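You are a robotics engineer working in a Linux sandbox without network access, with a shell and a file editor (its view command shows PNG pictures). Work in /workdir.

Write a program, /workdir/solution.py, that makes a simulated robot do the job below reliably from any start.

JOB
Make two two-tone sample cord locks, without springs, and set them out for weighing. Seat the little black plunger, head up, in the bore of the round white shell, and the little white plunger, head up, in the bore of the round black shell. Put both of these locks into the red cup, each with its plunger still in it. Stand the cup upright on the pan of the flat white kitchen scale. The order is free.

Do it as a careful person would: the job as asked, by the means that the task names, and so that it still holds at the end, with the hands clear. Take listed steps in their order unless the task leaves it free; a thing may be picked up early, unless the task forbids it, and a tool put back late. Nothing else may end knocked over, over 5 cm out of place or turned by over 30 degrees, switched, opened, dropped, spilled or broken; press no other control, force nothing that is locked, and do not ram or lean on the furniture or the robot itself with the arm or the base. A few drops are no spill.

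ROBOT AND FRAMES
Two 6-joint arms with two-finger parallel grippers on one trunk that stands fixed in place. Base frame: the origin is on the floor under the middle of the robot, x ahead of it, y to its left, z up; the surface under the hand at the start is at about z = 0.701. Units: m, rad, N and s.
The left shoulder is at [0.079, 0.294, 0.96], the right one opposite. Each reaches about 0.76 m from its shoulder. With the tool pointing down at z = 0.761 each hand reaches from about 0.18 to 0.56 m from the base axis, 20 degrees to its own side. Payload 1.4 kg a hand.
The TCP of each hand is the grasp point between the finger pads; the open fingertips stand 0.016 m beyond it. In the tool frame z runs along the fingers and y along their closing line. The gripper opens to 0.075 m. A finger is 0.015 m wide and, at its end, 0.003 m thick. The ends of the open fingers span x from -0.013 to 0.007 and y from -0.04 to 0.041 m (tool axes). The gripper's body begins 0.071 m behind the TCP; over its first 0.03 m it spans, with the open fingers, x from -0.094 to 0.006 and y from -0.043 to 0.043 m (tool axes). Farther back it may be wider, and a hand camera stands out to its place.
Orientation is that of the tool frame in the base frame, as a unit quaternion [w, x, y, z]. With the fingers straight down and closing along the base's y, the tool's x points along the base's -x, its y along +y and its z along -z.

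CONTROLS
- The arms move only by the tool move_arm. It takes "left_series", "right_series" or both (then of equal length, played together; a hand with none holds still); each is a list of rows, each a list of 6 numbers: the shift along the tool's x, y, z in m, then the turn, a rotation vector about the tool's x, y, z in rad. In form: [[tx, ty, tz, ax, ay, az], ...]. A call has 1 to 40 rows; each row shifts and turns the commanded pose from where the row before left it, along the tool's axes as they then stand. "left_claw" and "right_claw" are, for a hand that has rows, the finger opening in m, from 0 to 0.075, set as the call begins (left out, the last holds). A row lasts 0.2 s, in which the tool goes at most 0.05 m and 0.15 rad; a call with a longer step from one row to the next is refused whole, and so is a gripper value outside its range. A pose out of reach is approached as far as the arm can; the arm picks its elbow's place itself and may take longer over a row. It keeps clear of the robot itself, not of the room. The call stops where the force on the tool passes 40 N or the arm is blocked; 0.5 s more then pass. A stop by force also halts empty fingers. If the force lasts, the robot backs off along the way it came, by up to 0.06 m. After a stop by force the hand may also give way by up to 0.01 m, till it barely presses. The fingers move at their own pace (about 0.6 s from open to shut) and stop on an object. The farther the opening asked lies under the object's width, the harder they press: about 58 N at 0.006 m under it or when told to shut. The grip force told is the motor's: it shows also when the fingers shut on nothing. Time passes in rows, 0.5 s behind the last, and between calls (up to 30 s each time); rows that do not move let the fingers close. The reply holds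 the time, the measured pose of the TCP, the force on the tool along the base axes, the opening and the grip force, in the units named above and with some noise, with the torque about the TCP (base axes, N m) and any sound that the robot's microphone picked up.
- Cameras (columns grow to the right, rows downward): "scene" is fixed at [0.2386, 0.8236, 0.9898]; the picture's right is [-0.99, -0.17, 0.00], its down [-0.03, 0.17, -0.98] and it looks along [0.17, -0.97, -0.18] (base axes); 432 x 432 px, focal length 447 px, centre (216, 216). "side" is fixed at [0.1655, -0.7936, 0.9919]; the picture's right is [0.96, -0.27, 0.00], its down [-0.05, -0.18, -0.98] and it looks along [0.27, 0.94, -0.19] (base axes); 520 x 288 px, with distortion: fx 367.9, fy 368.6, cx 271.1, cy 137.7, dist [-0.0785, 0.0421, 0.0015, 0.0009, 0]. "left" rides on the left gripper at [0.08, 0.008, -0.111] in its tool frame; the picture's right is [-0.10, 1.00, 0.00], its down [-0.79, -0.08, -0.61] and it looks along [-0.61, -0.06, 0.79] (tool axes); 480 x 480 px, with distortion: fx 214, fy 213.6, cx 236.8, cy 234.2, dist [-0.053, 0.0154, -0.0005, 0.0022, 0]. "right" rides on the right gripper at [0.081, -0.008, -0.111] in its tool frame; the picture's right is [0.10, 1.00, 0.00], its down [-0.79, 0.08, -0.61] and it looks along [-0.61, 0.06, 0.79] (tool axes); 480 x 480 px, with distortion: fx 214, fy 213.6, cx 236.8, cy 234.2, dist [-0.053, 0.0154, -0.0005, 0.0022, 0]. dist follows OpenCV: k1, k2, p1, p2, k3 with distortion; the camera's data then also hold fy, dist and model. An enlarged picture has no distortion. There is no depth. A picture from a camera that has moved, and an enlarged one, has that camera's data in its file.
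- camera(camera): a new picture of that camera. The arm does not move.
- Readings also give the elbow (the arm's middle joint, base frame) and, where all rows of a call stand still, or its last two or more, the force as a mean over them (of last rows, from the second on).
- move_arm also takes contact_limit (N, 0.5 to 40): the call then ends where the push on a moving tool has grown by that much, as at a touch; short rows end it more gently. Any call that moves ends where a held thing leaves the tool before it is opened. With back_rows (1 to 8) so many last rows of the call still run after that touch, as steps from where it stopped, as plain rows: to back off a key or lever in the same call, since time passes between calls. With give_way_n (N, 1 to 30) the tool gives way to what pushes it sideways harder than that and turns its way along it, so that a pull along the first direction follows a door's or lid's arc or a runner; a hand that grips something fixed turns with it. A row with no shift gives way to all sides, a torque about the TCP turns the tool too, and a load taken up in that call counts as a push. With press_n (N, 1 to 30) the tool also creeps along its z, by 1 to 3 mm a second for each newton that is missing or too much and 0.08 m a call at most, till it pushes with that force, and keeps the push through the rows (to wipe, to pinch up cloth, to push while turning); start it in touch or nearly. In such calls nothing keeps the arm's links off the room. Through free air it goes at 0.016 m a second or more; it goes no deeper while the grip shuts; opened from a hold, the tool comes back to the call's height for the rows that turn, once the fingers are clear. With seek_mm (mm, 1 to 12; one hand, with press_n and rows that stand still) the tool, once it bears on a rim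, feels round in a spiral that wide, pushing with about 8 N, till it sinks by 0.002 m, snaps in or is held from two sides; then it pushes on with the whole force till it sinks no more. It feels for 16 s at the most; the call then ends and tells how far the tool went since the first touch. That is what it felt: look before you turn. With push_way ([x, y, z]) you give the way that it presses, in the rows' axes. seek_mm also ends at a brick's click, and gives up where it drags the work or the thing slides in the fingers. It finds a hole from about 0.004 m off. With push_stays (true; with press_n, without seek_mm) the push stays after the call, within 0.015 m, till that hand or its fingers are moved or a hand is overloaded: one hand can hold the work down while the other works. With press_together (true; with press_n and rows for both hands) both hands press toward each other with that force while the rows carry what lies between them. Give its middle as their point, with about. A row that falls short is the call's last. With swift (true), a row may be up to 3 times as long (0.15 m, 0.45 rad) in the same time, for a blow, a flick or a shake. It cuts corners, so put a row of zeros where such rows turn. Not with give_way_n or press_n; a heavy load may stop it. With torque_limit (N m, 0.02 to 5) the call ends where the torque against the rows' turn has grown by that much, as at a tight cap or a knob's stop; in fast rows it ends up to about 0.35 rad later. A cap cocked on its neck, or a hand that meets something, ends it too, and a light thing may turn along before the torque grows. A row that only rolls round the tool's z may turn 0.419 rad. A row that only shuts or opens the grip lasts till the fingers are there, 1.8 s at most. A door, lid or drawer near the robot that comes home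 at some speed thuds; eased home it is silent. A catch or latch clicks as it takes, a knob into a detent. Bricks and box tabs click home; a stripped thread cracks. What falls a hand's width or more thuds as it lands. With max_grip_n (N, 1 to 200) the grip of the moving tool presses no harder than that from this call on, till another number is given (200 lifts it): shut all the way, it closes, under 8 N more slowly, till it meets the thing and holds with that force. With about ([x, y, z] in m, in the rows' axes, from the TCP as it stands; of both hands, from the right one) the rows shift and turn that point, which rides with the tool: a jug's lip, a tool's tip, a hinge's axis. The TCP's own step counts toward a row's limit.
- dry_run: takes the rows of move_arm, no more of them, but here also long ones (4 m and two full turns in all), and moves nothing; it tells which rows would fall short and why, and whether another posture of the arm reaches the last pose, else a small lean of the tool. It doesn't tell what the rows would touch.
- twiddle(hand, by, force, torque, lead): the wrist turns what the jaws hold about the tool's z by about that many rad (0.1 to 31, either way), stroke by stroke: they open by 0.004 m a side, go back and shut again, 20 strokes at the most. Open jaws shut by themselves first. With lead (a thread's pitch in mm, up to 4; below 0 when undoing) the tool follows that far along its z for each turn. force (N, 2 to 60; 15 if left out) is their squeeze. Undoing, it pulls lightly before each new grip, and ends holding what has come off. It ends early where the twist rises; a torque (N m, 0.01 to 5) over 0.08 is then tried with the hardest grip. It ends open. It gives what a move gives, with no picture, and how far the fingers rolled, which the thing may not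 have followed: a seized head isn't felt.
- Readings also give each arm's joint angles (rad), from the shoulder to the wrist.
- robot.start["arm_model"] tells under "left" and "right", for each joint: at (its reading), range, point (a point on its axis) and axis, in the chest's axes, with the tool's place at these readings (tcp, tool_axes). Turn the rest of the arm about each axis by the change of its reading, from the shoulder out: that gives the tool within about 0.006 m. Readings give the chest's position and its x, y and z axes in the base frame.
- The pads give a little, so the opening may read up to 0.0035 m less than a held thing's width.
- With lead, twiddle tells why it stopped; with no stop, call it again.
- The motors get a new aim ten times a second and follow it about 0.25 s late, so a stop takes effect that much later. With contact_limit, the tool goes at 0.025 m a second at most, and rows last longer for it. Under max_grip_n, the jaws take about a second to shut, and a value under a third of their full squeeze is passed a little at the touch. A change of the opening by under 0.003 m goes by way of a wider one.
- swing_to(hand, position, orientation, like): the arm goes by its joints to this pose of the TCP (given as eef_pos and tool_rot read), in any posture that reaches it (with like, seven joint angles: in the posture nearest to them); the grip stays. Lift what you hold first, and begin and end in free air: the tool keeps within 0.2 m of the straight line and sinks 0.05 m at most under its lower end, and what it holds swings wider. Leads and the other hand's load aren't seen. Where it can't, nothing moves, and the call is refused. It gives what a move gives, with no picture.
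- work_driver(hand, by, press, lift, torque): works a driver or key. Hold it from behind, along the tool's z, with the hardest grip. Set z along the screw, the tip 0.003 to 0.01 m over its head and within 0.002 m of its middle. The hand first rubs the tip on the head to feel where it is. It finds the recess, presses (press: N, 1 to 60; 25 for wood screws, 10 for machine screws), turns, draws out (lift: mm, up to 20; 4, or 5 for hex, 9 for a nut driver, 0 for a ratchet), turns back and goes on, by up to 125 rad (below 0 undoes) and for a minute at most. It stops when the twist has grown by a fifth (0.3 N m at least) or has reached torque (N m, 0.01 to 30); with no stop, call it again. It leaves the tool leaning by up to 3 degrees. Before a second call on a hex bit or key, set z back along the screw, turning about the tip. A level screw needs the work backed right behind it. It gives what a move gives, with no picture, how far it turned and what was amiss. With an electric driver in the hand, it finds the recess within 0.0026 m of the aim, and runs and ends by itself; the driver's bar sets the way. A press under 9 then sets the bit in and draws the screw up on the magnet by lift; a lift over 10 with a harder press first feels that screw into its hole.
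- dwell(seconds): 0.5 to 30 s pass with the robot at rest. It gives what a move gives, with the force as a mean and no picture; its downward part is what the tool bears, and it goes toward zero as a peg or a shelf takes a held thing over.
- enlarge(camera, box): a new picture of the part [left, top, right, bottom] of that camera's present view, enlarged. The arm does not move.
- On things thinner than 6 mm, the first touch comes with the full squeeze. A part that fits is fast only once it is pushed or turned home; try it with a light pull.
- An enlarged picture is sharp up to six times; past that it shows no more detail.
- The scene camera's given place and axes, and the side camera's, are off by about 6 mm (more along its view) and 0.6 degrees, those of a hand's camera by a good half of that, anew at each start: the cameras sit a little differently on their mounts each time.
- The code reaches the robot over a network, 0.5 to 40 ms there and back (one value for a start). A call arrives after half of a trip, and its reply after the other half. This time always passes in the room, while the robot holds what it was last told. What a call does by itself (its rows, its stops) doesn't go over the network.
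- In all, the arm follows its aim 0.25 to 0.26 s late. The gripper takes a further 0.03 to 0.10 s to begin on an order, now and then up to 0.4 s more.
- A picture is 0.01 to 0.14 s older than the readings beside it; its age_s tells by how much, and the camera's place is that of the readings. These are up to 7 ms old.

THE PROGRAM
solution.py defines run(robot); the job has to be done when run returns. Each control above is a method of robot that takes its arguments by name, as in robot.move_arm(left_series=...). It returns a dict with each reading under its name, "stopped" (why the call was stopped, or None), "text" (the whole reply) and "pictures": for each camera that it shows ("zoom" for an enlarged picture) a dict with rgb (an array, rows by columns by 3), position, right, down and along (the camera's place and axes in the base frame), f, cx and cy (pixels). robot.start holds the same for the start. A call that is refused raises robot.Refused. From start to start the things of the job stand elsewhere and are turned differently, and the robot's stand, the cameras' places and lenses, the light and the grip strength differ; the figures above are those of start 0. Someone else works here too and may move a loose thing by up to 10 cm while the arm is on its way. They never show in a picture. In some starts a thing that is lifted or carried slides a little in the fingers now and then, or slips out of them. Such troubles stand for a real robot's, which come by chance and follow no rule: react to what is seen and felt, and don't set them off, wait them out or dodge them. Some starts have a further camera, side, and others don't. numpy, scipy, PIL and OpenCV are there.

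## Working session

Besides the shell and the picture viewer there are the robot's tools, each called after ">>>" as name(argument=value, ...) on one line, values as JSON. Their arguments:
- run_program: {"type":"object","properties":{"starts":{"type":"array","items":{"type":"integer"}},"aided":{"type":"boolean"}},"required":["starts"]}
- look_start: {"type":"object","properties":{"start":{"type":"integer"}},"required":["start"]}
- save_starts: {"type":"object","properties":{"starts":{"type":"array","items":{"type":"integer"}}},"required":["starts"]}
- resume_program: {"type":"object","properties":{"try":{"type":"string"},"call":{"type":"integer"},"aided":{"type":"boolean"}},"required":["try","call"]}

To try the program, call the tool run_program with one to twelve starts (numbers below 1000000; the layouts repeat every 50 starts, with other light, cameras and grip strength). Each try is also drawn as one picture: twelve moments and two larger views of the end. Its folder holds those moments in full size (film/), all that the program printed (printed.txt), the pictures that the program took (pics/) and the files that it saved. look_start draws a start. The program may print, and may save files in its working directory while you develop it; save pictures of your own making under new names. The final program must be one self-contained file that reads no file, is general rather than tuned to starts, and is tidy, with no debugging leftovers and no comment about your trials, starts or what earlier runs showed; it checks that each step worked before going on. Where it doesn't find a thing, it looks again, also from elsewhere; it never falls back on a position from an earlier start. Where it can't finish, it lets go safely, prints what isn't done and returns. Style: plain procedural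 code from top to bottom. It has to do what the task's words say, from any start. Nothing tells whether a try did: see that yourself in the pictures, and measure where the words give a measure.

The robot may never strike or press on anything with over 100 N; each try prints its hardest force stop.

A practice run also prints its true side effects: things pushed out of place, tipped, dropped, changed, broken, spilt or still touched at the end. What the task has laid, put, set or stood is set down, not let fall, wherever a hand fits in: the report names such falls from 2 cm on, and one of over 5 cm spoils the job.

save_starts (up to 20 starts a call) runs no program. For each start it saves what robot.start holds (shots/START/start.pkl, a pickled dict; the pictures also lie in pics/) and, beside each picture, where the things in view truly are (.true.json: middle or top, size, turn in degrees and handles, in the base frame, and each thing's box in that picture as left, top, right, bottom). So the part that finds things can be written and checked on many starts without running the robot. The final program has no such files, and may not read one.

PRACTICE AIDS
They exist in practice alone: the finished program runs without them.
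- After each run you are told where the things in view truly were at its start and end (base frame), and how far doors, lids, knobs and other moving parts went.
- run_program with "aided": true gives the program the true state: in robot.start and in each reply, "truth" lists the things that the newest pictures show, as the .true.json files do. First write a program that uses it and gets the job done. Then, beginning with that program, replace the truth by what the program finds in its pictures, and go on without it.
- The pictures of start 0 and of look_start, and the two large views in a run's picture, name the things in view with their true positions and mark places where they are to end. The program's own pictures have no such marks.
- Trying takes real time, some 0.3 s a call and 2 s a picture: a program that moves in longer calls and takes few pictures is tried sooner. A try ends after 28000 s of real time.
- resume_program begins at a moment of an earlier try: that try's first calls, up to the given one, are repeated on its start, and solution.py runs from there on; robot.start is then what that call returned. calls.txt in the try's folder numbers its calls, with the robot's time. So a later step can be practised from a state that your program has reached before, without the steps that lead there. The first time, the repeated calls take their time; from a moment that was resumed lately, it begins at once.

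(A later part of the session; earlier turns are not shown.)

```bash
cd /workdir/dev; cat src/60_plan.py src/65_search.py src/80_run.py
```

```text
# ---------------------------------------------------------------- choosing stances and ways

# The hand as balls (x, y, z, radius) in the tool's frame; a finger's y counts from its pad.
FINGER_BALLS = np.array([[0.0, 0.002, 0.01, 0.007], [-0.008, 0.003, -0.008, 0.014], [-0.005, 0.01, -0.03, 0.013],
                         [-0.035, 0.008, -0.033, 0.015], [-0.004, 0.018, -0.048, 0.013], [-0.04, 0.018, -0.05, 0.013],
                         [-0.08, 0.018, -0.052, 0.013]])
BODY_BALLS = np.array([[-0.008, 0.03, -0.08, 0.015], [-0.045, 0.03, -0.08, 0.015], [-0.08, 0.03, -0.08, 0.015],
                       [-0.03, 0.0, -0.135, 0.048], [0.05, 0.0, -0.13, 0.012], [0.094, 0.004, -0.127, 0.016]])
SIGHT_BALLS = np.array([[0.025, 0.0, -0.025, 0.008], [0.043, 0.0, -0.055, 0.008], [0.055, 0.0, -0.072, 0.006]])  # the camera's view of the tips
OPENING = 0.03
HOVER, HIGH = 0.04, 0.09  # heights from which the hand looks at a thing; the second clears all that stands on the table
BEAM_FRONT, BEAM_TOP = 0.158, 0.868  # the robot's own cross beam


def hand_balls(opening):
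    half = np.vstack([FINGER_BALLS + [0, opening / 2, 0, 0], BODY_BALLS])
    return np.vstack([half, half * [1, -1, 1, 1]])


def held_balls(held):
    if held is None:
        return np.zeros((0, 4))
    if held["name"] != "cup":
        return np.array([[*held["middle"], BALL]])
    rings = [ring(held["middle"] - depth * held["axis"], held["axis"], radius, np.arange(0, 6.2, 0.52), held["middle"])[0]
             for depth, radius in ((0.008, CUP - 0.008), (0.032, CUP - 0.011), (CUP_HEIGHT - 0.008, CUP - 0.014))]
    return np.column_stack([np.vstack(rings), np.full(36, 0.008)])


def obstacles(job, *skip):
    """What stands on the table, as upright cylinders (x, y, radius, height), but for the named things."""
    things = [job["bowls"], job["box"]]
    things += [[[*part["place"][:2], 0.011, 0.02]] for name, part in job["parts"].items() if name not in skip]
    if job["cup"] is not None and "cup" not in skip:
        things.append([[*job["cup"]["place"][:2], CUP + 0.002, CUP_HEIGHT]])
    if job["scale"] is not None and "scale" not in skip:
        for along in np.linspace(-0.07, 0.07, 4):
            things += [[[*(job["scale"]["middle"] + turn([0, 0, job["scale"]["yaw"]]) @ [along, across, 0])[:2], 0.045, SCALE_HEIGHT + 0.002]]
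                       for across in (-0.045, 0.0, 0.045)]
    return np.vstack(things)


def clearance(place, axes, balls, things):
    """How far the hand is from the things and the table, and how far from the robot's beam."""
    middles, radii = place + balls[:, :3] @ axes.T, balls[:, 3]
    aside = np.linalg.norm(middles[:, None, :2] - things[:, :2], axis=2) - things[:, 2]
    above = middles[:, 2:] - TABLE - things[:, 3]
    gaps = np.hypot(np.maximum(aside, 0), np.maximum(above, 0)) + np.minimum(np.maximum(aside, above), 0) - radii[:, None]
    table = (middles[:, 2] - TABLE - radii)[balls[:, 2] < -0.04].min()
    beam = np.hypot(np.maximum(middles[:, 0] - BEAM_FRONT, 0), np.maximum(middles[:, 2] - BEAM_TOP, 0)) - radii
    return min(gaps.min(initial=1.0), table), beam.min()


def bearing(arm, place):
    away = place - arm["points"][0]
    return np.arctan2(away[1], away[0])


def hovering(target, rise=HOVER):
    """The stance over a target from which the camera sees the target past the fingers."""
    return shifted(target, rise * UP + (0.026 - 0.4 * rise) * heading(target[3]))


def stance_cost(arm, target, things, rise=HIGH):
    """How awkward a stance is: near other things or the arm's limits, turned far from the arm's plane, or like one that failed."""
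    place, axes = stance_pose(target)
    room, beam = clearance(place, axes, hand_balls(OPENING), things)
    if room < 0.004 or beam < 0.003 or clearance(place, axes, SIGHT_BALLS, things)[0] < 0:
        return np.inf
    q = inverse(arm, place, axes, margin=0.08)
    if q is None or inverse(arm, *stance_pose(hovering(target, rise)), q) is None:
        return np.inf
    crowded = 4 * max(0, 1 - room / 0.03) ** 2 + 4 * max(0, 1 - beam / 0.035) ** 2
    strained = 5 * max(0, 1.6 - q[2]) ** 2 + 3 * max(0, q[2] - 2.4) ** 2 + 0.4 * wrap(target[3] - bearing(arm, place)) ** 2
    return crowded + strained + sum(np.exp(-np.sum(((target - failed) / np.repeat([0.04, 0.4], 3)) ** 2)) for failed in arm["failed"])


def cheapest(choices):
    return min(choices, key=lambda choice: choice[0])


def yaws_at(arm, point):
    return bearing(arm, point) + np.arange(-1.8, 1.81, 0.15)


def best_of(arm, targets, things, rise=HIGH):
    """The least awkward of some stances, as (cost, stance)."""
    return cheapest((stance_cost(arm, target, things, rise), target) for target in targets)


def best_stance(arm, point, tilt, things, extra=lambda yaw: 0.0):
    """The least awkward stance with the fingertips at a point, given an extra cost for each yaw, as (cost, stance)."""
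    choices = [(extra(yaw), np.r_[point, yaw, tilt, 0.0]) for yaw in yaws_at(arm, point)]
    return cheapest((cost if cost == np.inf else cost + stance_cost(arm, target, things), target) for cost, target in choices)


def free_spot(job, arms, radius, near, *skip):
    """A place on the bare mat, away from other things, that these arms reach with ease."""
    things, places = obstacles(job, *skip), GRID[::5, ::5].reshape(-1, 2)
    bare = (ndimage.distance_transform_edt(job["bare"]) * CELL)[::5, ::5].ravel() - radius
    gaps = (np.linalg.norm(places[:, None] - things[:, :2], axis=2) - things[:, 2] - 0.6 * things[:, 3]).min(axis=1) - radius
    cost = 4 * np.maximum(0, 1 - bare / 0.025) ** 2 + 4 * np.maximum(0, 1 - gaps / 0.05) ** 2
    cost += (np.maximum(0, 0.33 + 1.5 * radius - places[:, 0]) / 0.05) ** 2 + (np.linalg.norm(places - near[:2], axis=1) / 0.25) ** 2
    for arm in arms:
        cost += ((np.linalg.norm(places - arm["points"][0][:2], axis=1) - 0.35) / 0.1) ** 2
    return np.r_[places[cost.argmin()], TABLE]


def travel(job, arm, target, *skip, **options):
    """Takes the hand to a stance by the lowest way that is clear; an empty hand goes high."""
    here, things = stance(arm), obstacles(job, *skip)
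    balls = np.vstack([hand_balls(max(arm["opening"], options.get("claw", 0.0))), held_balls(arm["held"])])
    needed = np.min([(0.028, 0.02), clearance(*stance_pose(here), balls, things), clearance(*stance_pose(target), balls, things)], axis=0) - 0.003
    lowest = 0.0 if arm["held"] or np.linalg.norm((target - here)[:3]) < 0.08 else 0.1
    for height in np.arange(lowest, 0.21, 0.02):
        ends = [np.r_[end[:2], max(end[2], TABLE + height), end[3:]] for end in (here, target)]
        middle = (ends[0] + ends[1]) / 2
        for via in ([], [np.r_[max(middle[0], 0.35), middle[1:]]]):
            path = glide(arm, [ends[0], *via, ends[1], target])
            if path is not None and all(np.all(clearance(*forward(arm, q)[:2], balls, things) >= needed) for q in path):
                return follow(job, arm, path, **options)
    log(job, "NO WAY", here, target)
    return False


def swing(job, arm, target, **options):
    """Lifts the empty hand and takes it by its joints to a stance high over the table."""
    here = stance(arm)
    for out in (0.0, 0.04, 0.08):
        lift = glide(arm, [np.r_[here[:2] - out * heading(bearing(arm, here[:3]))[:2], max(here[2], TABLE + 0.17), here[3:]]])
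        if lift is not None:
            break
    path = lift or [arm["q"]]
    return follow(job, arm, path + sweep(arm, path[-1], inverse(arm, *stance_pose(target))), **options)


def park(job, arm):
    side = np.sign(arm["points"][0][1])
    if not arm["parked"]:
        arm["parked"] = swing(job, arm, np.array([0.3, 0.4 * side, 0.95, 0.3 * side, 0.0, 0.0]))


def take_turn(job, arm):
    """Gets the other arm out of the way."""
    for other in job["arms"]:
        if other is not arm:
            park(job, other)


# ---------------------------------------------------------------- searching

# Stances from which a hand looks over the table: x, y toward its own side, z, yaw toward its own side, tilt.
OUTLOOKS = [(0.33, 0.14, 0.91, 0.0, 0.0), (0.46, 0.15, 0.91, 0.0, 0.5)]
FURTHER_OUTLOOKS = [(0.4, 0.0, 0.86, -0.5, 0.1), (0.33, 0.22, 0.85, -1.2, 0.1), (0.5, 0.05, 0.88, -0.4, 0.45), (0.42, 0.3, 0.88, 0.2, 0.1)]


def on_other_thing(job, place):
    things = obstacles(job, *job["parts"])
    return np.any(np.linalg.norm(things[:, :2] - place[:2], axis=1) < things[:, 2] - 0.012)


def note_obstacles(job, picture, near=False):
    """Notes the bowl, the box and the bare mat; what a near picture shows of them replaces what was known."""
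    job["bare"] |= bare_mat(picture)
    box = [[*place, 0.012, BOX_HEIGHT] for place in spot_box(picture)]
    if near and box:
        cells = tuple(np.round((job["box"][:, :2] - CORNER) / CELL).astype(int).T)
        job["box"] = job["box"][~(top_view(picture, 0.0)[1] & top_view(picture, BOX_HEIGHT)[1])[cells]]
    job["box"] = np.vstack([job["box"]] + box)
    score, middle, _ = spot_bowl(picture)
    if score > 0.4:
        others = job["bowls"][np.linalg.norm(job["bowls"][:, :2] - middle, axis=1) > 0.07 * near]
        job["bowls"] = np.vstack([others, [*middle, BOWL + 0.003, BOWL_HEIGHT]])
    log(job, " bowl ", score, job["bowls"][:, :2].tolist(), len(job["box"]))


def note_scale(job, picture, least=0.25):
    score, middle, yaw = spot_scale(picture)
    log(job, "  scale", score, middle, yaw)
    if score > least:
        job["scale"] = {"score": score, "middle": middle, "yaw": yaw}
    return score > least


def note_cup(job, arm, picture):
    for _, guess in spot_cups(picture)[:2]:
        cup = measure_cup(job, arm, guess)
        log(job, "cup", guess * 1000, cup and (cup["place"] * 1000, cup["up"] * 57, round(cup["share"], 2)))
        if cup and abs(cup["place"][2] - guess[2]) < 0.04:
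            job["cup"] = cup
            return True
    return False


def note_parts(job, arm, picture, wanted, near=None):
    """Looks for the wanted parts among the blobs of a wide picture, and returns those that it finds."""
    blobs = [(clearness, place) for tone in {tone for _, tone in wanted} for clearness, place in small_blobs(picture, tone)
             if clearness > 0.5 and not on_other_thing(job, place) and np.linalg.norm(place - picture["eye"]) < 0.5]
    if near is not None:
        blobs = [(clearness + 3 * (np.linalg.norm(place - near) < 0.04), place) for clearness, place in blobs if np.linalg.norm(place - near) < 0.16]
    found, tried = {}, []
    for _, place in sorted(blobs, key=lambda blob: -blob[0]):
        if len(tried) >= 5 + len(wanted) or all(name in found for name in wanted):
            break
        if any(np.linalg.norm(place - other) < 0.008 for other in tried):
            continue
        tried.append(place)
        part = examine(job, arm, place)
        log(job, "  blob", (place * 1000).round(), part and (part["kind"], part["tone"], (part["place"] * 1000).round(), round(float(part["share"]), 2), round(float(part["ratio"]), 2)))
        if part and (part["kind"], part["tone"]) in wanted:
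            found.setdefault((part["kind"], part["tone"]), part)
    job["parts"].update(found)
    return found


def look_over(job, arm, outlook):
    side = np.sign(arm["points"][0][1])
    x, y, z, yaw, tilt = outlook
    take_turn(job, arm)
    swing(job, arm, np.array([x, y * side, z, yaw * side, tilt, 0.0]), claw=0.075)
    return wide_view(job, arm)


def sighting_misses(values, arms, sightings, names):
    """How badly the sightings agree with some offsets of the joints and places of the things, in units of their noise."""
    offsets, spots = values[:12].reshape(2, 6), values[12:].reshape(-1, 2)
    misses = [values[:12] / 0.035]
    for index, q, name, thing in sightings:
        eye, axes = camera_pose(arms[index], q + offsets[index])
        height = CUP_HEIGHT if name == "cup" else STANDS[name[0]]
        miss, view = eye + axes @ thing["place"] - np.r_[spots[names.index(name)], TABLE + height], axes @ unit(thing["place"])
        misses.append((miss - 0.5 * view * (view @ miss)) / 0.003)
        if name == "cup":
            misses.append((axes @ thing["up"])[:2] / 0.017)
    return np.concatenate(misses)


def calibrate(job, sightings):
    """Finds the offsets of the joints with which all that the hands saw stands level on the table, each thing in one place."""
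    names = list(dict.fromkeys(name for _, _, name, _ in sightings))
    spots = [(job["cup"] if name == "cup" else job["parts"][name])["place"][:2] for name in names]
    values = np.concatenate([np.zeros(12)] + spots)
    for loss in ("soft_l1", "cauchy"):
        values = least_squares(sighting_misses, values, loss=loss, f_scale=2.0, x_scale=0.01, args=(job["arms"], sightings, names)).x
    for arm, offset in zip(job["arms"], values[:12].reshape(2, 6)):
        arm.update(offset=offset, q=arm["q"] + offset, aim=arm["aim"] + offset)
    log(job, "CALIBRATED", values[:12] * 57, np.sqrt(np.mean(sighting_misses(values, job["arms"], sightings, names)[12:] ** 2)), len(sightings))
    for index, q, name, thing in sorted(sightings, key=lambda sighting: sighting[3]["share"]):
        eye, axes = camera_pose(job["arms"][index], q + job["arms"][index]["offset"])
        thing = thing | {"place": eye + axes @ thing["place"], "up": axes @ thing["up"]}
        (job if name == "cup" else job["parts"])[name] = thing


def survey(job):
    """Looks over the whole table with both hands, and corrects their readings by what they see."""
    views, sightings = [], []
    for index, arm in list(enumerate(job["arms"]))[::-1]:
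        for outlook in OUTLOOKS:
            picture = look_over(job, arm, outlook)
            views.append((arm, arm["q"], picture))
            note_obstacles(job, picture)
            seen = {"cup": job["cup"]} if note_cup(job, arm, picture) else {}
            for name, thing in (seen | note_parts(job, arm, picture, PARTS)).items():
                if thing["share"] > 0.65:
                    sightings.append((index, arm["q"], name, thing | {"place": in_camera(picture, thing["place"]), "up": thing["up"] @ picture["axes"]}))
    calibrate(job, sightings)
    job.update(bowls=np.zeros((0, 4)), box=np.zeros((0, 4)), bare=np.zeros(GRID.shape[:2], bool))
    for arm, q, picture in views:
        picture["eye"], picture["axes"] = camera_pose(arm, q + arm["offset"])
        note_obstacles(job, picture)
        note_scale(job, picture, job["scale"]["score"] if job["scale"] else 0.25)


def search(job, name):
    """Looks for a part, the cup or the scale from one outlook after the other."""
    log(job, "SEARCH", name)
    for outlooks in (OUTLOOKS, FURTHER_OUTLOOKS):
        for arm in sorted(job["arms"], key=lambda arm: arm["parked"]):
            for outlook in outlooks:
                picture = look_over(job, arm, outlook)
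                if name == "scale" and note_scale(job, picture) or name == "cup" and note_cup(job, arm, picture):
                    return True
                if name in PARTS and note_parts(job, arm, picture, [name]):
                    return True
    return False


def known(job, name):
    """Whether a thing's place is known, after a search if need be."""
    return (name in job["parts"] if name in PARTS else job[name] is not None) or search(job, name)


# ---------------------------------------------------------------- the job

def start_job(robot):
    job = {"robot": robot, "reply": robot.start, "arms": [make_arm(robot.start, hand) for hand in HANDS],
           "parts": {}, "cup": None, "scale": None,
           "bowls": np.zeros((0, 4)), "box": np.zeros((0, 4)), "bare": np.zeros(GRID.shape[:2], bool),
           "filled": {},  # the locks in the cup, by their shells' tones, and where in it they stand
           "stages": dict.fromkeys(OTHER, "apart"), "snapped": False, "weighed": False,
           "patience": 0}  # how awkward a stance may be before things are shifted to make it easier
    for arm in job["arms"]:
        mount_camera(arm, robot.start["pictures"][arm["hand"]])
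    return job


def make_lock(job, tone):
    """Takes the lock with the shell of this tone, step by step, from wherever it has got to into the cup."""
    shell, plunger = ("shell", tone), ("plunger", OTHER[tone])
    job.update(patience=2, snapped=False)
    for _ in range(16):
        free_hands(job)
        if job["snapped"]:
            job["stages"][tone] = "seated"
            job["parts"].pop(plunger, None)
        if tone in job["filled"] or not known(job, shell):
            return
        if job["stages"][tone] == "apart" and not known(job, plunger):
            job["stages"][tone] = "entered"  # if it is nowhere else, it may have fallen into the bore
        if job["stages"][tone] == "apart":
            enter_plunger(job, tone)
        elif job["stages"][tone] == "entered":
            push_home(job, tone)
        elif known(job, "cup"):
            put_in_cup(job, tone)
        else:
            return


def do_job(job):
    survey(job)
    for _ in range(2):
        for tone in OTHER:
            make_lock(job, tone)
        free_hands(job)
        if known(job, "cup"):
            look_into_cup(job)
        if len(job["filled"]) == 2:
            break
    for _ in range(5):
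        if not job["weighed"] and known(job, "cup") and known(job, "scale"):
            job["weighed"] = cup_to_scale(job)


def run(robot):
    job = start_job(robot)
    try:
        do_job(job)
    except robot.Refused as refusal:
        print("The robot refused a move:", refusal)
    except TimeoutError: print("CAP"); return  # DBG
    finally: dump()  # DBG
    for arm in job["arms"]:
        if arm["held"]:
            touch_down(job, arm)
            open_fingers(job, arm, OPENING)
        park(job, arm)
    for tone in OTHER:
        if tone not in job["filled"]:
            print(f"Not done: the lock with the {tone} shell is not seen in the cup.")
    if not job["weighed"]:
        print("Not done: the cup is not seen to stand on the scale's pan.")
```

```bash
cd /workdir/dev; cat src/70_parts.py
```

```text
# ---------------------------------------------------------------- handling the small parts

STANDS = {"plunger": PEG_HEIGHT / 2, "shell": BALL_BELOW}  # a part's middle over the ground
GRIP_AT = {"plunger": -0.0005, "shell": -0.002}  # the fingertips over its middle
WIDTH = {"plunger": 2 * PEG, "shell": 2 * BALL}
GENTLE_GRIP, GRIP = 5, 15  # N; a part that still stands on the mat is gripped gently
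STEEP_TILTS = (0.0, 0.1, -0.1, 0.2, -0.2, 0.3)  # with the fingers near plumb, the soft arm pushes straight down
TILTS = STEEP_TILTS + (-0.3, 0.5, 0.7)


def grip_point(kind, place):
    return np.r_[place[:2], TABLE + STANDS[kind] + GRIP_AT[kind]]


def part_stance(job, arm, name, tilt, extra=lambda yaw: 0.0):
    held = [arm["held"]["name"]] if arm["held"] else []
    return best_stance(arm, grip_point(name[0], job["parts"][name]["place"]), tilt, obstacles(job, name, *held), extra)


def easiest(job, cost_of, plumbness, tilts=TILTS):
    """The arm and the tilt for which something costs least, as (cost, arm, tilt). Plumbness is the price of tilting."""
    best = (np.inf, job["arms"][0], 0.0)
    for tilt in tilts:
        for arm in job["arms"]:
            price = plumbness * tilt ** 2 + 0.2 * arm["parked"]
            if price < best[0]:
                best = cheapest([best, (price + cost_of(arm, tilt), arm, tilt)])
    return best


def held_place(arm):
    place, axes = pose(arm)
    return place + axes @ arm["held"]["middle"]


def carrying(arm, target, goal, up=UP):
    """The stance, turned like a target as nearly as may be, in which the held thing stands upright with its middle at a goal."""
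    axes = tool_axes(*target[3:])
    axes = turn(np.cross(axes @ arm["held"]["axis"], up)) @ axes
    return stance_of(goal - axes @ arm["held"]["middle"], axes)


def still_held(job, arm):
    """Whether the hand still holds its part; if not, the part is taken to lie under it."""
    if arm["held"] is None:
        return False
    name = arm["held"]["name"]
    job["parts"][name]["place"] = np.r_[held_place(arm)[:2], TABLE + STANDS[name[0]]]
    if arm["opening"] < 0.6 * WIDTH[name[0]]:
        log(job, "LOST", name, arm["opening"], held_place(arm))
        truth(job, arm)
        job["parts"][name]["near"] = None
        arm["held"] = None
    return arm["held"] is not None


def lift(job, arm, height, **options):
    return go(job, arm, shifted(stance(arm), height * UP), stride=0.015, **options)


def look_round(job, arm, picture):
    """Notes anew what a near picture shows of the things that are in the hand's way."""
    note_obstacles(job, picture, near=True)
    if job["cup"] is not None and np.linalg.norm((job["cup"]["place"] - picture["eye"])[:2]) < 0.25:
        note_cup(job, arm, picture)


def measure_hand(job, arm):
    """Corrects the camera's place on the tool by where it sees the open fingertips against the bare mat."""
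    for aside in (0.0, 0.1, -0.1, 0.2):
        spot = free_spot(job, [arm], 0.03, arm["points"][0] * [0, 0.3, 0] + [0.36, aside, 0])
        _, target = best_stance(arm, spot + 0.05 * UP, 0.0, obstacles(job))
        travel(job, arm, shifted(target, -0.03 * heading(target[3])), claw=OPENING)
        shifts = []
        for opening in (0.022, 0.033, OPENING):
            open_fingers(job, arm, opening)
            shifts.append(find_fingertips(arm, close_up(job, arm, tool_to_camera(arm, np.array([0.003, 0.0, TIP])))))
        log(job, "HAND", arm["hand"], spot, [shift if shift is None else (1000 * shift).round(1) for shift in shifts])
        if all(shift is not None for shift in shifts) and np.ptp(shifts, axis=0).max() < 0.0035:
            arm.update(eye=arm["eye"] - arm["eye_axes"] @ np.mean(shifts, axis=0), measured=True)
            return True
    return False


def ready(job, arm):
    """Makes way for an arm, and measures its hand before its first use."""
    take_turn(job, arm)
    return arm["measured"] or measure_hand(job, arm)


def come_over(job, arm, name, tilt, extra=lambda yaw: 0.0):
    """Brings the hand over a part and finds the part from there. Returns the stance for working at it, or None."""
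    if not ready(job, arm):
        return None
    skip, claw = ([arm["held"]["name"]], {}) if arm["held"] else ([], {"claw": OPENING})
    rise = HOVER if job["parts"][name]["near"] == arm["hand"] else HIGH
    for _ in range(5):
        before = job["parts"][name]["place"]
        cost, target = part_stance(job, arm, name, tilt, extra)
        log(job, "over", arm["hand"], name, rise, cost, target)
        if cost == np.inf or not travel(job, arm, hovering(target, rise), *skip, **claw) or skip and not still_held(job, arm):
            return None
        found = look_again(job, arm, job["parts"][name], 0.012)
        if rise == HIGH or not found:
            picture = wide_view(job, arm)
            found = found or note_parts(job, arm, picture, [name], before)
            look_round(job, arm, picture)
        if not found and rise == HIGH:
            del job["parts"][name]
            return None
        job["parts"][name]["near"] = arm["hand"] if found else None
        shift = (job["parts"][name]["place"] - before) * [1, 1, 0]
        if np.linalg.norm(shift) > 0.02: log(job, "MOVED", name, shift * 1000)
        if found and rise == HOVER and np.linalg.norm(shift) < 0.02 and extra(target[3]) < np.inf:
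            return shifted(target, shift)
        rise = HOVER if found else HIGH
    return None


def steer(job, arm, part, target, height, slack):
    """Steers the open fingertips by sight to a height over a part's middle."""
    for step in range(9):
        goal = part["place"] + height * UP
        miss = (goal - stance(arm)[:3]) @ tool_axes(target[3])
        log(job, "  miss", miss * 1000, part["up"] * 57, part["share"])
        if np.all(np.abs(miss) < np.array(slack) * (1 + 0.12 * step)):
            return True
        far = np.linalg.norm(miss) > 0.02
        if not (go(job, arm, np.r_[goal + 0.008 * far * UP, target[3:]], stride=0.015) and look_again(job, arm, part, 0.008)):
            break
    return False


def grip(job, arm, part, target):
    """Closes in on a part by sight and shuts the fingers on it; on anything else they open again."""
    height, width = GRIP_AT[part["kind"]], WIDTH[part["kind"]]
    if not steer(job, arm, part, target, height, (0.0025, 0.0015, 0.002)):
        return False
    open_fingers(job, arm, width + 0.008)
    if look_again(job, arm, part) and steer(job, arm, part, target, height, (0.0018, 0.0013, 0.0012)):
        shut_fingers(job, arm, GENTLE_GRIP)
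        log(job, "  grip", arm["opening"] * 1000)
        if -0.0035 < arm["opening"] - width < 0.0015:
            return True
    open_fingers(job, arm, OPENING)
    return False


def pick_up(job, arm, name, tilt, extra=lambda yaw: 0.0):
    """Picks a part up, and measures how it sits in the fingers."""
    target = come_over(job, arm, name, tilt, extra)
    if target is None:
        return False
    part = job["parts"][name]
    if not grip(job, arm, part, target):
        arm["failed"].append(target)
        lift(job, arm, HOVER)
        return False
    place, axes = pose(arm)
    arm["held"] = {"name": name, "middle": (part["place"] - place) @ axes * [1, 0, 1], "axis": unit(UP @ axes * [1, 0, 1]),
                   "hole": part["hole"] - stance(arm)[3]}
    part["clearness"] = 0.0
    lift(job, arm, 0.02)
    if pose(arm)[0][2] - place[2] < 0.008:
        log(job, "STUCK", name)
        open_fingers(job, arm, OPENING)
        lift(job, arm, HOVER)
        return False
    shut_fingers(job, arm, GRIP)
    truth(job, arm, "lifted")
    return still_held(job, arm) and measure_held(job, arm)


def touch_down(job, arm):
    """Lowers the held thing until it bears on the ground."""
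    for _ in range(4):
        before = stance(arm)[2]
        press_down(job, arm, UP, 2, 6)
        log(job, "  sank", 1000 * (before - stance(arm)[2]), held_place(arm) * 1000)
        if before - stance(arm)[2] < 0.006:
            break


def set_down(job, arm, spot):
    """Stands the held part on the mat."""
    name = arm["held"]["name"]
    tilt = np.arctan2(-arm["held"]["axis"][0], -arm["held"]["axis"][2])
    _, target = best_stance(arm, grip_point(name[0], spot), tilt, obstacles(job, name))
    target = carrying(arm, target, spot + STANDS[name[0]] * UP)
    log(job, "set down", name, target)
    travel(job, arm, shifted(target, 0.025 * UP), name)
    if still_held(job, arm):
        lift(job, arm, -0.01)
        touch_down(job, arm)
        truth(job, arm, "down")
        job["parts"][name]["near"] = arm["hand"]
        still_held(job, arm)
    open_fingers(job, arm, OPENING)
    lift(job, arm, HOVER)
    truth(job, arm, "set")


def free_hands(job):
    """Stands what a hand still holds on a free spot."""
    for arm in job["arms"]:
        if still_held(job, arm):
            set_down(job, arm, free_spot(job, [arm], BALL, held_place(arm), arm["held"]["name"]))


def shift_part(job, name, takers):
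    """Stands a part where these arms reach it with ease."""
    def cost_of(arm, tilt):
        return part_stance(job, arm, name, tilt)[0] + best_stance(arm, grip_point(name[0], spots[arm["hand"]]), tilt, obstacles(job, name))[0]

    spots = {arm["hand"]: free_spot(job, takers + [arm], BALL, job["parts"][name]["place"], name) for arm in job["arms"]}
    cost, arm, tilt = easiest(job, cost_of, 2)
    log(job, "SHIFT", name, spots[arm["hand"]], cost, arm["hand"], tilt)
    job["patience"] += 2
    if cost < np.inf and pick_up(job, arm, name, tilt):
        set_down(job, arm, spots[arm["hand"]])


def follow_shell(job, arm, shell, reach):
    """Measures the place of a shell that the held plunger partly hides."""
    picture = look_at(job, arm, shell["place"])
    axis = UP @ picture["axes"]
    middle, share = find_outline(picture, lambda place: shell_outline(place, axis, True), in_camera(picture, shell["place"]), reach, (1.0,))
    trace("follow %.2f" % share, picture, shell_outline(middle, axis, True))
    if share > 0.5:
        shell["place"] = in_room(picture, middle)
    return share > 0.5


def twist_left(arm, shell, yaw):
    """How far the hand has to turn from a yaw for the held plunger's barbs to line up with a shell's cord hole."""
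    return half_wrap(shell["hole"] - arm["held"]["hole"] - yaw)


def enter_bore(job, arm, shell, target):
    """Steers the held plunger over a shell's bore and lowers it in, a few millimetres between one look and the next."""
    over = lambda gap: shell["place"] + (BALL_ABOVE + gap + PEG_HEIGHT / 2) * UP
    at = lambda gap: carrying(arm, target + [0, 0, 0, twist_left(arm, shell, target[3]), 0, 0], over(gap))
    miss = lambda: (held_place(arm) - over(0.0)) @ tool_axes(target[3])
    go(job, arm, at(0.014), stride=0.015)
    if not (still_held(job, arm) and measure_held(job, arm) and look_again(job, arm, shell)) or abs(twist_left(arm, shell, target[3])) > 0.4:
        return False
    for step in range(8):
        go(job, arm, *[at(0.011)] * (step > 0), at(0.002), stride=0.005)
        if not (still_held(job, arm) and follow_shell(job, arm, shell, 0.006)):
            return False
        log(job, "  bore miss", miss() * 1000)
        if np.linalg.norm(miss()[:2]) < 0.0011 + 0.0001 * step:
            break
    else:
        return False
    log(job, "  OVER", step, (miss() * 1000).round(1), rel(job, arm, target[3]))
    depth, wiggle = miss()[2], 0.0
    for _ in range(6):
        start, end = stance(arm), shifted(stance(arm), over(-min(max(depth, -0.001) + 0.0045, 0.007)) - held_place(arm))
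        asides = [wiggle * heading(target[3] + step * np.pi / 2) for step in range(5)] + [np.zeros(3)]
        go(job, arm, *[shifted(start + (end - start) * (step + 1) / 6, aside) for step, aside in enumerate(asides)], free=False)
        seen = still_held(job, arm) and follow_shell(job, arm, shell, 0.006)
        log(job, "  IN", seen, arm["held"] and (miss() * 1000).round(1), rel(job, arm, target[3]))
        if not seen or np.linalg.norm(miss()[:2]) > 0.0035 or miss()[2] > 0.0052:
            break
        depth, wiggle = miss()[2], 0.0012 * (miss()[2] - depth < 0.0015)
    let_off(job, arm)
    return seen and miss()[2] > 0.003 + max(0.0, 2 * np.linalg.norm(miss()[:2]) - 0.003)


def find_hole(job, arm, name, tilt):
    """Looks at a part from one side after another until its cord hole shows clearly."""
    yaws = []
    for _ in range(3):
        target = come_over(job, arm, name, tilt, lambda yaw: sum(6 * max(0, 1 - abs(half_wrap(yaw - other)) / 0.8) for other in yaws))
        if target is None or job["parts"][name]["clearness"] >= CLEAR:
            return
        yaws.append(target[3])
    job["parts"][name]["clearness"] = CLEAR


def entering_cost(job, arm, tone, tilt, yaw):
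    """The cost of the stance in which a plunger, if gripped at a yaw, enters its shell with the cord holes in line."""
    names = ("shell", tone), ("plunger", OTHER[tone])
    shell, plunger = (job["parts"][name] for name in names)
    point = grip_point("shell", shell["place"])
    aside = half_wrap(yaw + shell["hole"] - plunger["hole"] - bearing(arm, point))
    targets = [np.r_[point, bearing(arm, point) + way, tilt, 0.0] for way in (aside, aside - np.sign(aside) * np.pi) if abs(way) < 1.9]
    return best_of(arm, targets, obstacles(job, *names))[0] + 0.4 * np.sin(yaw - plunger["hole"]) ** 2


def enter_plunger(job, tone):
    """Puts the plunger of the other tone into the bore of the shell of this one, turned so that its barbs can latch."""
    shell, plunger = ("shell", tone), ("plunger", OTHER[tone])
    unclear = [name for name in (shell, plunger) if job["parts"][name]["clearness"] < CLEAR]

    def cost_of(arm, tilt):
        if unclear:
            return sum(part_stance(job, arm, name, tilt)[0] for name in (shell, plunger))
        return part_stance(job, arm, plunger, tilt, lambda yaw: entering_cost(job, arm, tone, tilt, yaw))[0]

    alone, picker, _ = easiest(job, lambda arm, tilt: part_stance(job, arm, plunger, tilt)[0], 12)
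    cost, arm, tilt = easiest(job, cost_of, 12)
    log(job, "SEAT", tone, unclear, alone, cost, arm["hand"], tilt)
    if cost > alone + job["patience"]:
        return shift_part(job, shell, [picker])
    for name in unclear:
        find_hole(job, arm, name, tilt)
    if unclear or not pick_up(job, arm, plunger, tilt, lambda yaw: entering_cost(job, arm, tone, tilt, yaw)):
        return
    twist = lambda yaw: abs(twist_left(arm, job["parts"][shell], yaw))
    for _ in range(4):
        target = come_over(job, arm, shell, tilt, lambda yaw: (twist(yaw) / 0.15) ** 2 if twist(yaw) < 0.25 else np.inf)
        if target is None:
            return
        if enter_bore(job, arm, job["parts"][shell], target):
            open_fingers(job, arm, OPENING)
            lift(job, arm, 0.02)
            log(job, "  LET GO", rel(job, arm, target[3]))
            del job["parts"][plunger]
            job["stages"][tone] = "entered"
            return
        lift(job, arm, 0.025)
        if not still_held(job, arm):
            return
    arm["failed"].append(target)


def push_home(job, tone):
    """Pushes a plunger down in its shell with the shut fingertips until it snaps in."""
    name = ("shell", tone)
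    cost, arm, tilt = easiest(job, lambda arm, tilt: part_stance(job, arm, name, tilt)[0], 12, STEEP_TILTS)
    log(job, "PUSH", name, cost, arm["hand"], tilt)
    if cost > job["patience"] + 2:
        return shift_part(job, name, job["arms"])
    target = come_over(job, arm, name, tilt)
    if target is None:
        return
    lock = job["parts"][name]
    at = lambda height: np.r_[lock["place"] + height * UP, target[3:]]
    aside = lambda: np.linalg.norm((stance(arm)[:3] - lock["place"])[:2])
    stand_still(job, arm, 4, **{arm["hand"] + "_claw": 0.003})
    pushed = False
    for _ in range(3):
        if job["snapped"] or pushed or not steer(job, arm, lock, target, 0.023, (0.0015, 0.0012, 0.003)):
            break
        go(job, arm, at(0.011), stride=0.002, free=False)
        for force in (5, 10, 15):
            if job["snapped"] or not look_again(job, arm, lock) or aside() > 0.003:
                break
            bear_down(job, arm, UP, force)
            pushed = force == 15
            log(job, "  pushed", force, (1000 * (stance(arm)[:3] - lock["place"]) @ tool_axes(target[3])).round(1), rel(job, arm, target[3]))
        log(job, "  ended", (1000 * (stance(arm)[:3] - lock["place"]) @ tool_axes(target[3])).round(1))
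        let_off(job, arm)
        lift(job, arm, 0.015)
        if not look_again(job, arm, lock, 0.012):
            break
    log(job, "  SNAPPED", job["snapped"], rel(job, arm, target[3]))
    travel(job, arm, hovering(target), claw=OPENING)
    if not job["snapped"] and note_parts(job, arm, wide_view(job, arm), [("plunger", OTHER[tone])], lock["place"]):
        job["stages"][tone] = "apart"
    elif pushed:
        job["stages"][tone] = "seated"
```

```bash
cd /workdir/dev; cat src/75_cup.py; cat mk.sh lg.sh
```

```text
# ---------------------------------------------------------------- filling and moving the cup

CUP_FLOOR = 0.002
CUP_SPOTS = ((0.012, 0.55), (-0.011, 0.27))  # how far beyond the cup's middle each lock goes, and the tilt that fits there
CUP_REACH = 0.046  # how deep under the rim the fingers can take a lock's middle
PINCH_DEPTH, PINCH_ROLL = 0.017, 0.16


def filling_stance(job, arm, name):
    """The stance in which a lock stands in the cup, across from the lock that is already there."""
    others = [spot for tone, spot in job["filled"].items() if tone != name[1]]
    ahead, tilt = CUP_SPOTS[len(others)]
    floor = np.r_[job["cup"]["place"][:2], TABLE + CUP_HEIGHT - CUP_REACH + GRIP_AT["shell"]]
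    yaws = [yaw for yaw in yaws_at(arm, floor) if all(np.linalg.norm(ahead * heading(yaw) - spot) > 0.0215 for spot in others)]
    targets = [np.r_[floor + ahead * heading(yaw), yaw, tilt, 0.0] for yaw in yaws]
    return best_of(arm, targets, obstacles(job, "cup", name)) if targets else (np.inf, None)


def find_cup(job, arm):
    """Finds the cup from near by, and tells how far it is from where it was thought to be."""
    before = job["cup"]["place"]
    cup = measure_cup(job, arm, before)
    if cup is not None and cup["share"] > 0.6:
        job["cup"] = cup
    elif not note_cup(job, arm, wide_view(job, arm)):
        log(job, "NO CUP")
        job["cup"] = None
        return np.inf
    log(job, "  cup", job["cup"]["place"] * 1000, job["cup"]["up"] * 57, job["cup"]["share"])
    return np.linalg.norm((job["cup"]["place"] - before)[:2])


def put_in_cup(job, tone):
    """Lowers a lock into the cup as far as the fingers fit, and lets it go there."""
    name = ("shell", tone)
    ahead, tilt = CUP_SPOTS[len(job["filled"])]
    cost, arm, tilt = easiest(job, lambda arm, tilt: 0.5 * part_stance(job, arm, name, tilt)[0] + filling_stance(job, arm, name)[0], 0, [tilt])
    log(job, "FILL", tone, cost, arm["hand"], tilt)
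    if cost > job["patience"] + 0.5:
        if min(filling_stance(job, arm, name)[0] for arm in job["arms"]) < job["patience"]:
            return shift_part(job, name, job["arms"])
        job["patience"] += 2
        return move_cup(job, free_spot(job, job["arms"], CUP, job["cup"]["place"], "cup"))
    if not pick_up(job, arm, name, tilt):
        return
    for _ in range(3):
        _, target = filling_stance(job, arm, name)
        if target is None or not travel(job, arm, shifted(target, (CUP_REACH + 0.03) * UP), name) or not still_held(job, arm):
            return
        moved = find_cup(job, arm)
        if moved == np.inf:
            return
        if moved < 0.02:
            break
    spot = ahead * heading(target[3])
    at = lambda depth: carrying(arm, target, job["cup"]["place"] + spot - depth * job["cup"]["up"], job["cup"]["up"])
    go(job, arm, at(-0.018), at(0.012), stride=0.015)
    if not still_held(job, arm) or find_cup(job, arm) > 0.01:
        return lift(job, arm, HOVER)
    go(job, arm, at(0.022), at(CUP_REACH), stride=0.008)
    log(job, "  depth", (1000 * (job["cup"]["place"] + spot - held_place(arm)) @ tool_axes(target[3])).round(1))
    truth(job, arm, "low")
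    open_fingers(job, arm, WIDTH["shell"] + 0.005)
    lift(job, arm, CUP_HEIGHT + 0.015)
    truth(job, arm, "out")
    job["filled"][tone] = spot
    del job["parts"][name]


def peering_stance(job, arm, point):
    """A stance from which the hand's camera looks steeply down on a point."""
    choices = []
    for slant in (0.0, 0.1, 0.2, 0.3):
        for spin in np.arange(-1.8, 1.81, 0.3):
            axes = tool_axes(bearing(arm, point), slant) @ turn([0, 0, spin])
            target = stance_of(point - axes @ (arm["eye"] + [0, 0, 0.24]), axes)
            choices.append((stance_cost(arm, target, obstacles(job), 0.0) + 20 * slant ** 2, target))
    return cheapest(choices)


def look_into_cup(job):
    """Notes which locks are in the cup, if a camera can get over it."""
    heads = lambda: job["cup"]["place"] - (CUP_HEIGHT - CUP_FLOOR - 2 * BALL_BELOW) * job["cup"]["up"]
    for _ in range(3):
        cost, arm, _ = easiest(job, lambda arm, _: peering_stance(job, arm, heads())[0], 0, [0.0])
        if cost == np.inf:
            return
        take_turn(job, arm)
        log(job, "PEER", cost, arm["hand"])
        travel(job, arm, peering_stance(job, arm, heads())[1], claw=OPENING)
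        moved = find_cup(job, arm)
        if moved == np.inf:
            return
        if moved < 0.035:
            picture = close_up(job, arm, (heads() - camera_pose(arm)[0]) @ camera_pose(arm)[1], 110)
            trace("peer", picture, shell_outline(in_camera(picture, heads()), UP))
            truth(job, arm, "peer")
            job["filled"] = locks_in_cup(picture, heads())
            pickle.dump((picture, heads(), job["cup"]["up"]), open("peer.pkl", "wb"))  # DBG
            return


def pan_middle(job):
    return job["scale"]["middle"] + 0.018 * heading(job["scale"]["yaw"])


def ground_under(job, place):
    """The height of the scale's top if a place is over the scale, else that of the table."""
    inside = job["scale"] and np.all(np.abs((place - job["scale"]["middle"]) @ turn([0, 0, job["scale"]["yaw"]]))[:2] < [SCALE_LENGTH / 2, SCALE_WIDTH / 2])
    return TABLE + SCALE_HEIGHT * bool(inside)


def pinch_stance(place, yaw, tilt, side):
    """The stance in which the fingers hold the side wall of a cup whose rim's middle is at a place."""
    wall = side * (CUP - PINCH_DEPTH * np.tan(PINCH_ROLL) - 0.001) * heading(yaw + np.pi / 2)
    return np.r_[place + wall + 0.008 * np.sin(tilt) * heading(yaw) - PINCH_DEPTH * UP, yaw, tilt, -side * PINCH_ROLL]


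def plan_cup_move(job, spot, arms):
    """The arm and the two stances for taking the cup to a spot, as (cost, arm, first, second)."""
    things = [obstacles(job, "cup"), obstacles(job, "cup", "scale")]
    rims = [np.r_[place[:2], ground_under(job, place) + CUP_HEIGHT] for place in (job["cup"]["place"], spot)]
    choices = []
    for arm in arms:
        for tilt in (0.3, 0.5, 0.65, 0.75, 0.85, 0.92):
            for side in (-1, 1):
                ends = [best_of(arm, [pinch_stance(rim, yaw, tilt, side) for yaw in yaws_at(arm, rim)[4:-4]], near, HOVER) for rim, near in zip(rims, things)]
                choices.append((ends[0][0] + ends[1][0] + 2 * tilt ** 2, arm, ends[0][1], ends[1][1]))
    return cheapest(choices)


def holds_cup(job, arm):
    """Whether the hand's camera sees red where the wall of the held cup should be."""
    picture, held = wide_view(job, arm), arm["held"]
    rings = [ring(held["middle"] - depth * held["axis"], held["axis"], CUP - 0.16 * depth, np.linspace(-0.5, 0.5, 9), arm["eye"] - held["middle"])[0]
             for depth in (0.012, 0.018, 0.024)]
    across, down = np.clip(np.round(pixels(picture, tool_to_camera(arm, np.vstack(rings)))).astype(int), 0, 479).T
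    red = (shades(np.log(picture["rgb"][down, across] + 4.0))[2] > 0.4).mean()
    trace("holds %.2f" % red, picture, [(tool_to_camera(arm, points), points) for points in rings])
    log(job, "  holds", float(red))
    job["cup"]["place"] = held_place(arm)
    return red > 0.6


def pinch_cup(job, arm, target):
    """Takes the cup by its side wall."""
    pinch = lambda: pinch_stance(job["cup"]["place"], *target[3:5], -np.sign(target[5]))
    if not travel(job, arm, hovering(target, HIGH), claw=OPENING) or find_cup(job, arm) > 0.035:
        return False
    if not go(job, arm, shifted(pinch(), 0.06 * UP)) or find_cup(job, arm) > 0.012:
        return False
    go(job, arm, shifted(pinch(), 0.035 * UP), pinch(), stride=0.012)
    log(job, "  pinch miss", (1000 * (pinch() - stance(arm))[:3] @ tool_axes(target[3])).round(1))
    middle = job["cup"]["place"] + tool_axes(target[3])[:, 1] * ((stance(arm) - pinch())[:3] @ tool_axes(target[3])[:, 1])
    shut_fingers(job, arm, GRIP)
    log(job, "  pinched", arm["opening"] * 1000)
    place, axes = pose(arm)
    arm["held"] = {"name": "cup", "middle": (middle - place) @ axes, "axis": job["cup"]["up"] @ axes}
    truth(job, arm, "pinched")
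    return True


def move_cup(job, spot, arms=None):
    """Stands the cup on a spot."""
    cost, arm, first, second = plan_cup_move(job, spot, arms or job["arms"])
    log(job, "MOVE CUP", spot, cost, arm["hand"], first, second)
    if cost == np.inf:
        return
    if not (ready(job, arm) and pinch_cup(job, arm, first)):
        return arm["failed"].append(first)
    rim = np.r_[spot[:2], ground_under(job, spot) + CUP_HEIGHT]
    lift(job, arm, 0.028 + max(0.0, ground_under(job, spot) - ground_under(job, job["cup"]["place"])))
    truth(job, arm, "cup lifted")
    if holds_cup(job, arm):
        travel(job, arm, carrying(arm, second, rim + 0.028 * UP), "cup")
        truth(job, arm, "cup over")
    if holds_cup(job, arm):
        lift(job, arm, -0.01)
        touch_down(job, arm)
        truth(job, arm, "cup down %s" % (stance(arm)[:3] * 1000).round())
        job["cup"]["place"] = held_place(arm)
    else:
        arm["failed"].append(first)
    open_fingers(job, arm, OPENING)
    truth(job, arm, "cup opened %s" % (stance(arm)[:3] * 1000).round())
    lift(job, arm, HOVER)
    truth(job, arm, "cup left %s" % (stance(arm)[:3] * 1000).round())
    go(job, arm, shifted(stance(arm), (HIGH - HOVER) * UP - 0.02 * heading(stance(arm)[3])))
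    truth(job, arm, "cup set")


def view_scale(job, arm):
    """Looks at the scale from high up, and tells whether the cup stands upright on its pan."""
    take_turn(job, arm)
    way = bearing(arm, pan_middle(job))
    views = [np.r_[pan_middle(job)[:2] - back * heading(way)[:2], TABLE + 0.19, way, tilt, 0.0] for back, tilt in ((0.1, 0.6), (0.16, 0.6), (0.22, 0.6))]
    view = next((view for view in views if inverse(arm, *stance_pose(view), margin=0.08) is not None), None)
    if view is None:
        return False
    swing(job, arm, view, claw=0.075)
    picture = wide_view(job, arm)
    note_obstacles(job, picture, near=True)
    seen = note_scale(job, picture)
    if not note_cup(job, arm, picture):
        return False
    off = (job["cup"]["place"] - CUP_HEIGHT * job["cup"]["up"] - pan_middle(job)) @ turn([0, 0, job["scale"]["yaw"]])
    log(job, "  OFF", seen, (off * 1000).round(), job["cup"]["up"] * 57)
    return np.abs(off[:2]).max() < 0.035 and off[2] > -0.011 and job["cup"]["up"][2] > 0.98


def cup_to_scale(job):
    """Stands the cup on the scale's pan, and tells whether it is then seen to stand there."""
    def spot(arm):
        away = (pan_middle(job) - arm["points"][0]) * [1, 1, 0]
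        return pan_middle(job) - unit(away) * np.clip(np.linalg.norm(away) - 0.6, 0.0, 0.02)

    cost, arm, _, second = cheapest(plan_cup_move(job, spot(arm), [arm]) for arm in job["arms"])
    log(job, "SCALE", cost, arm["hand"], second)
    if cost == np.inf:
        move_cup(job, free_spot(job, job["arms"], CUP, job["cup"]["place"], "cup"))
        return False
    if view_scale(job, arm):
        return True
    move_cup(job, spot(arm), [arm])
    return view_scale(job, arm)
#!/bin/sh
# mk.sh experiment-files : builds solution.py from the sources and an experiment
cd /workdir && cat dev/src/[1-8]*.py "$@" > solution.py && python3 -c "import ast;ast.parse(open('solution.py').read())"
#!/bin/sh
# lg.sh rundir [pattern to keep]
grep -v "blob\| bowl \|[0-9] cup \[" $1/log.txt | grep "${2:-.}" | sed 's/  */ /g; s/, /,/g; s/\[ /[/g; s/ \]/]/g; s/np.float64//g; s/array//g' | cut -c1-${W:-190}
```

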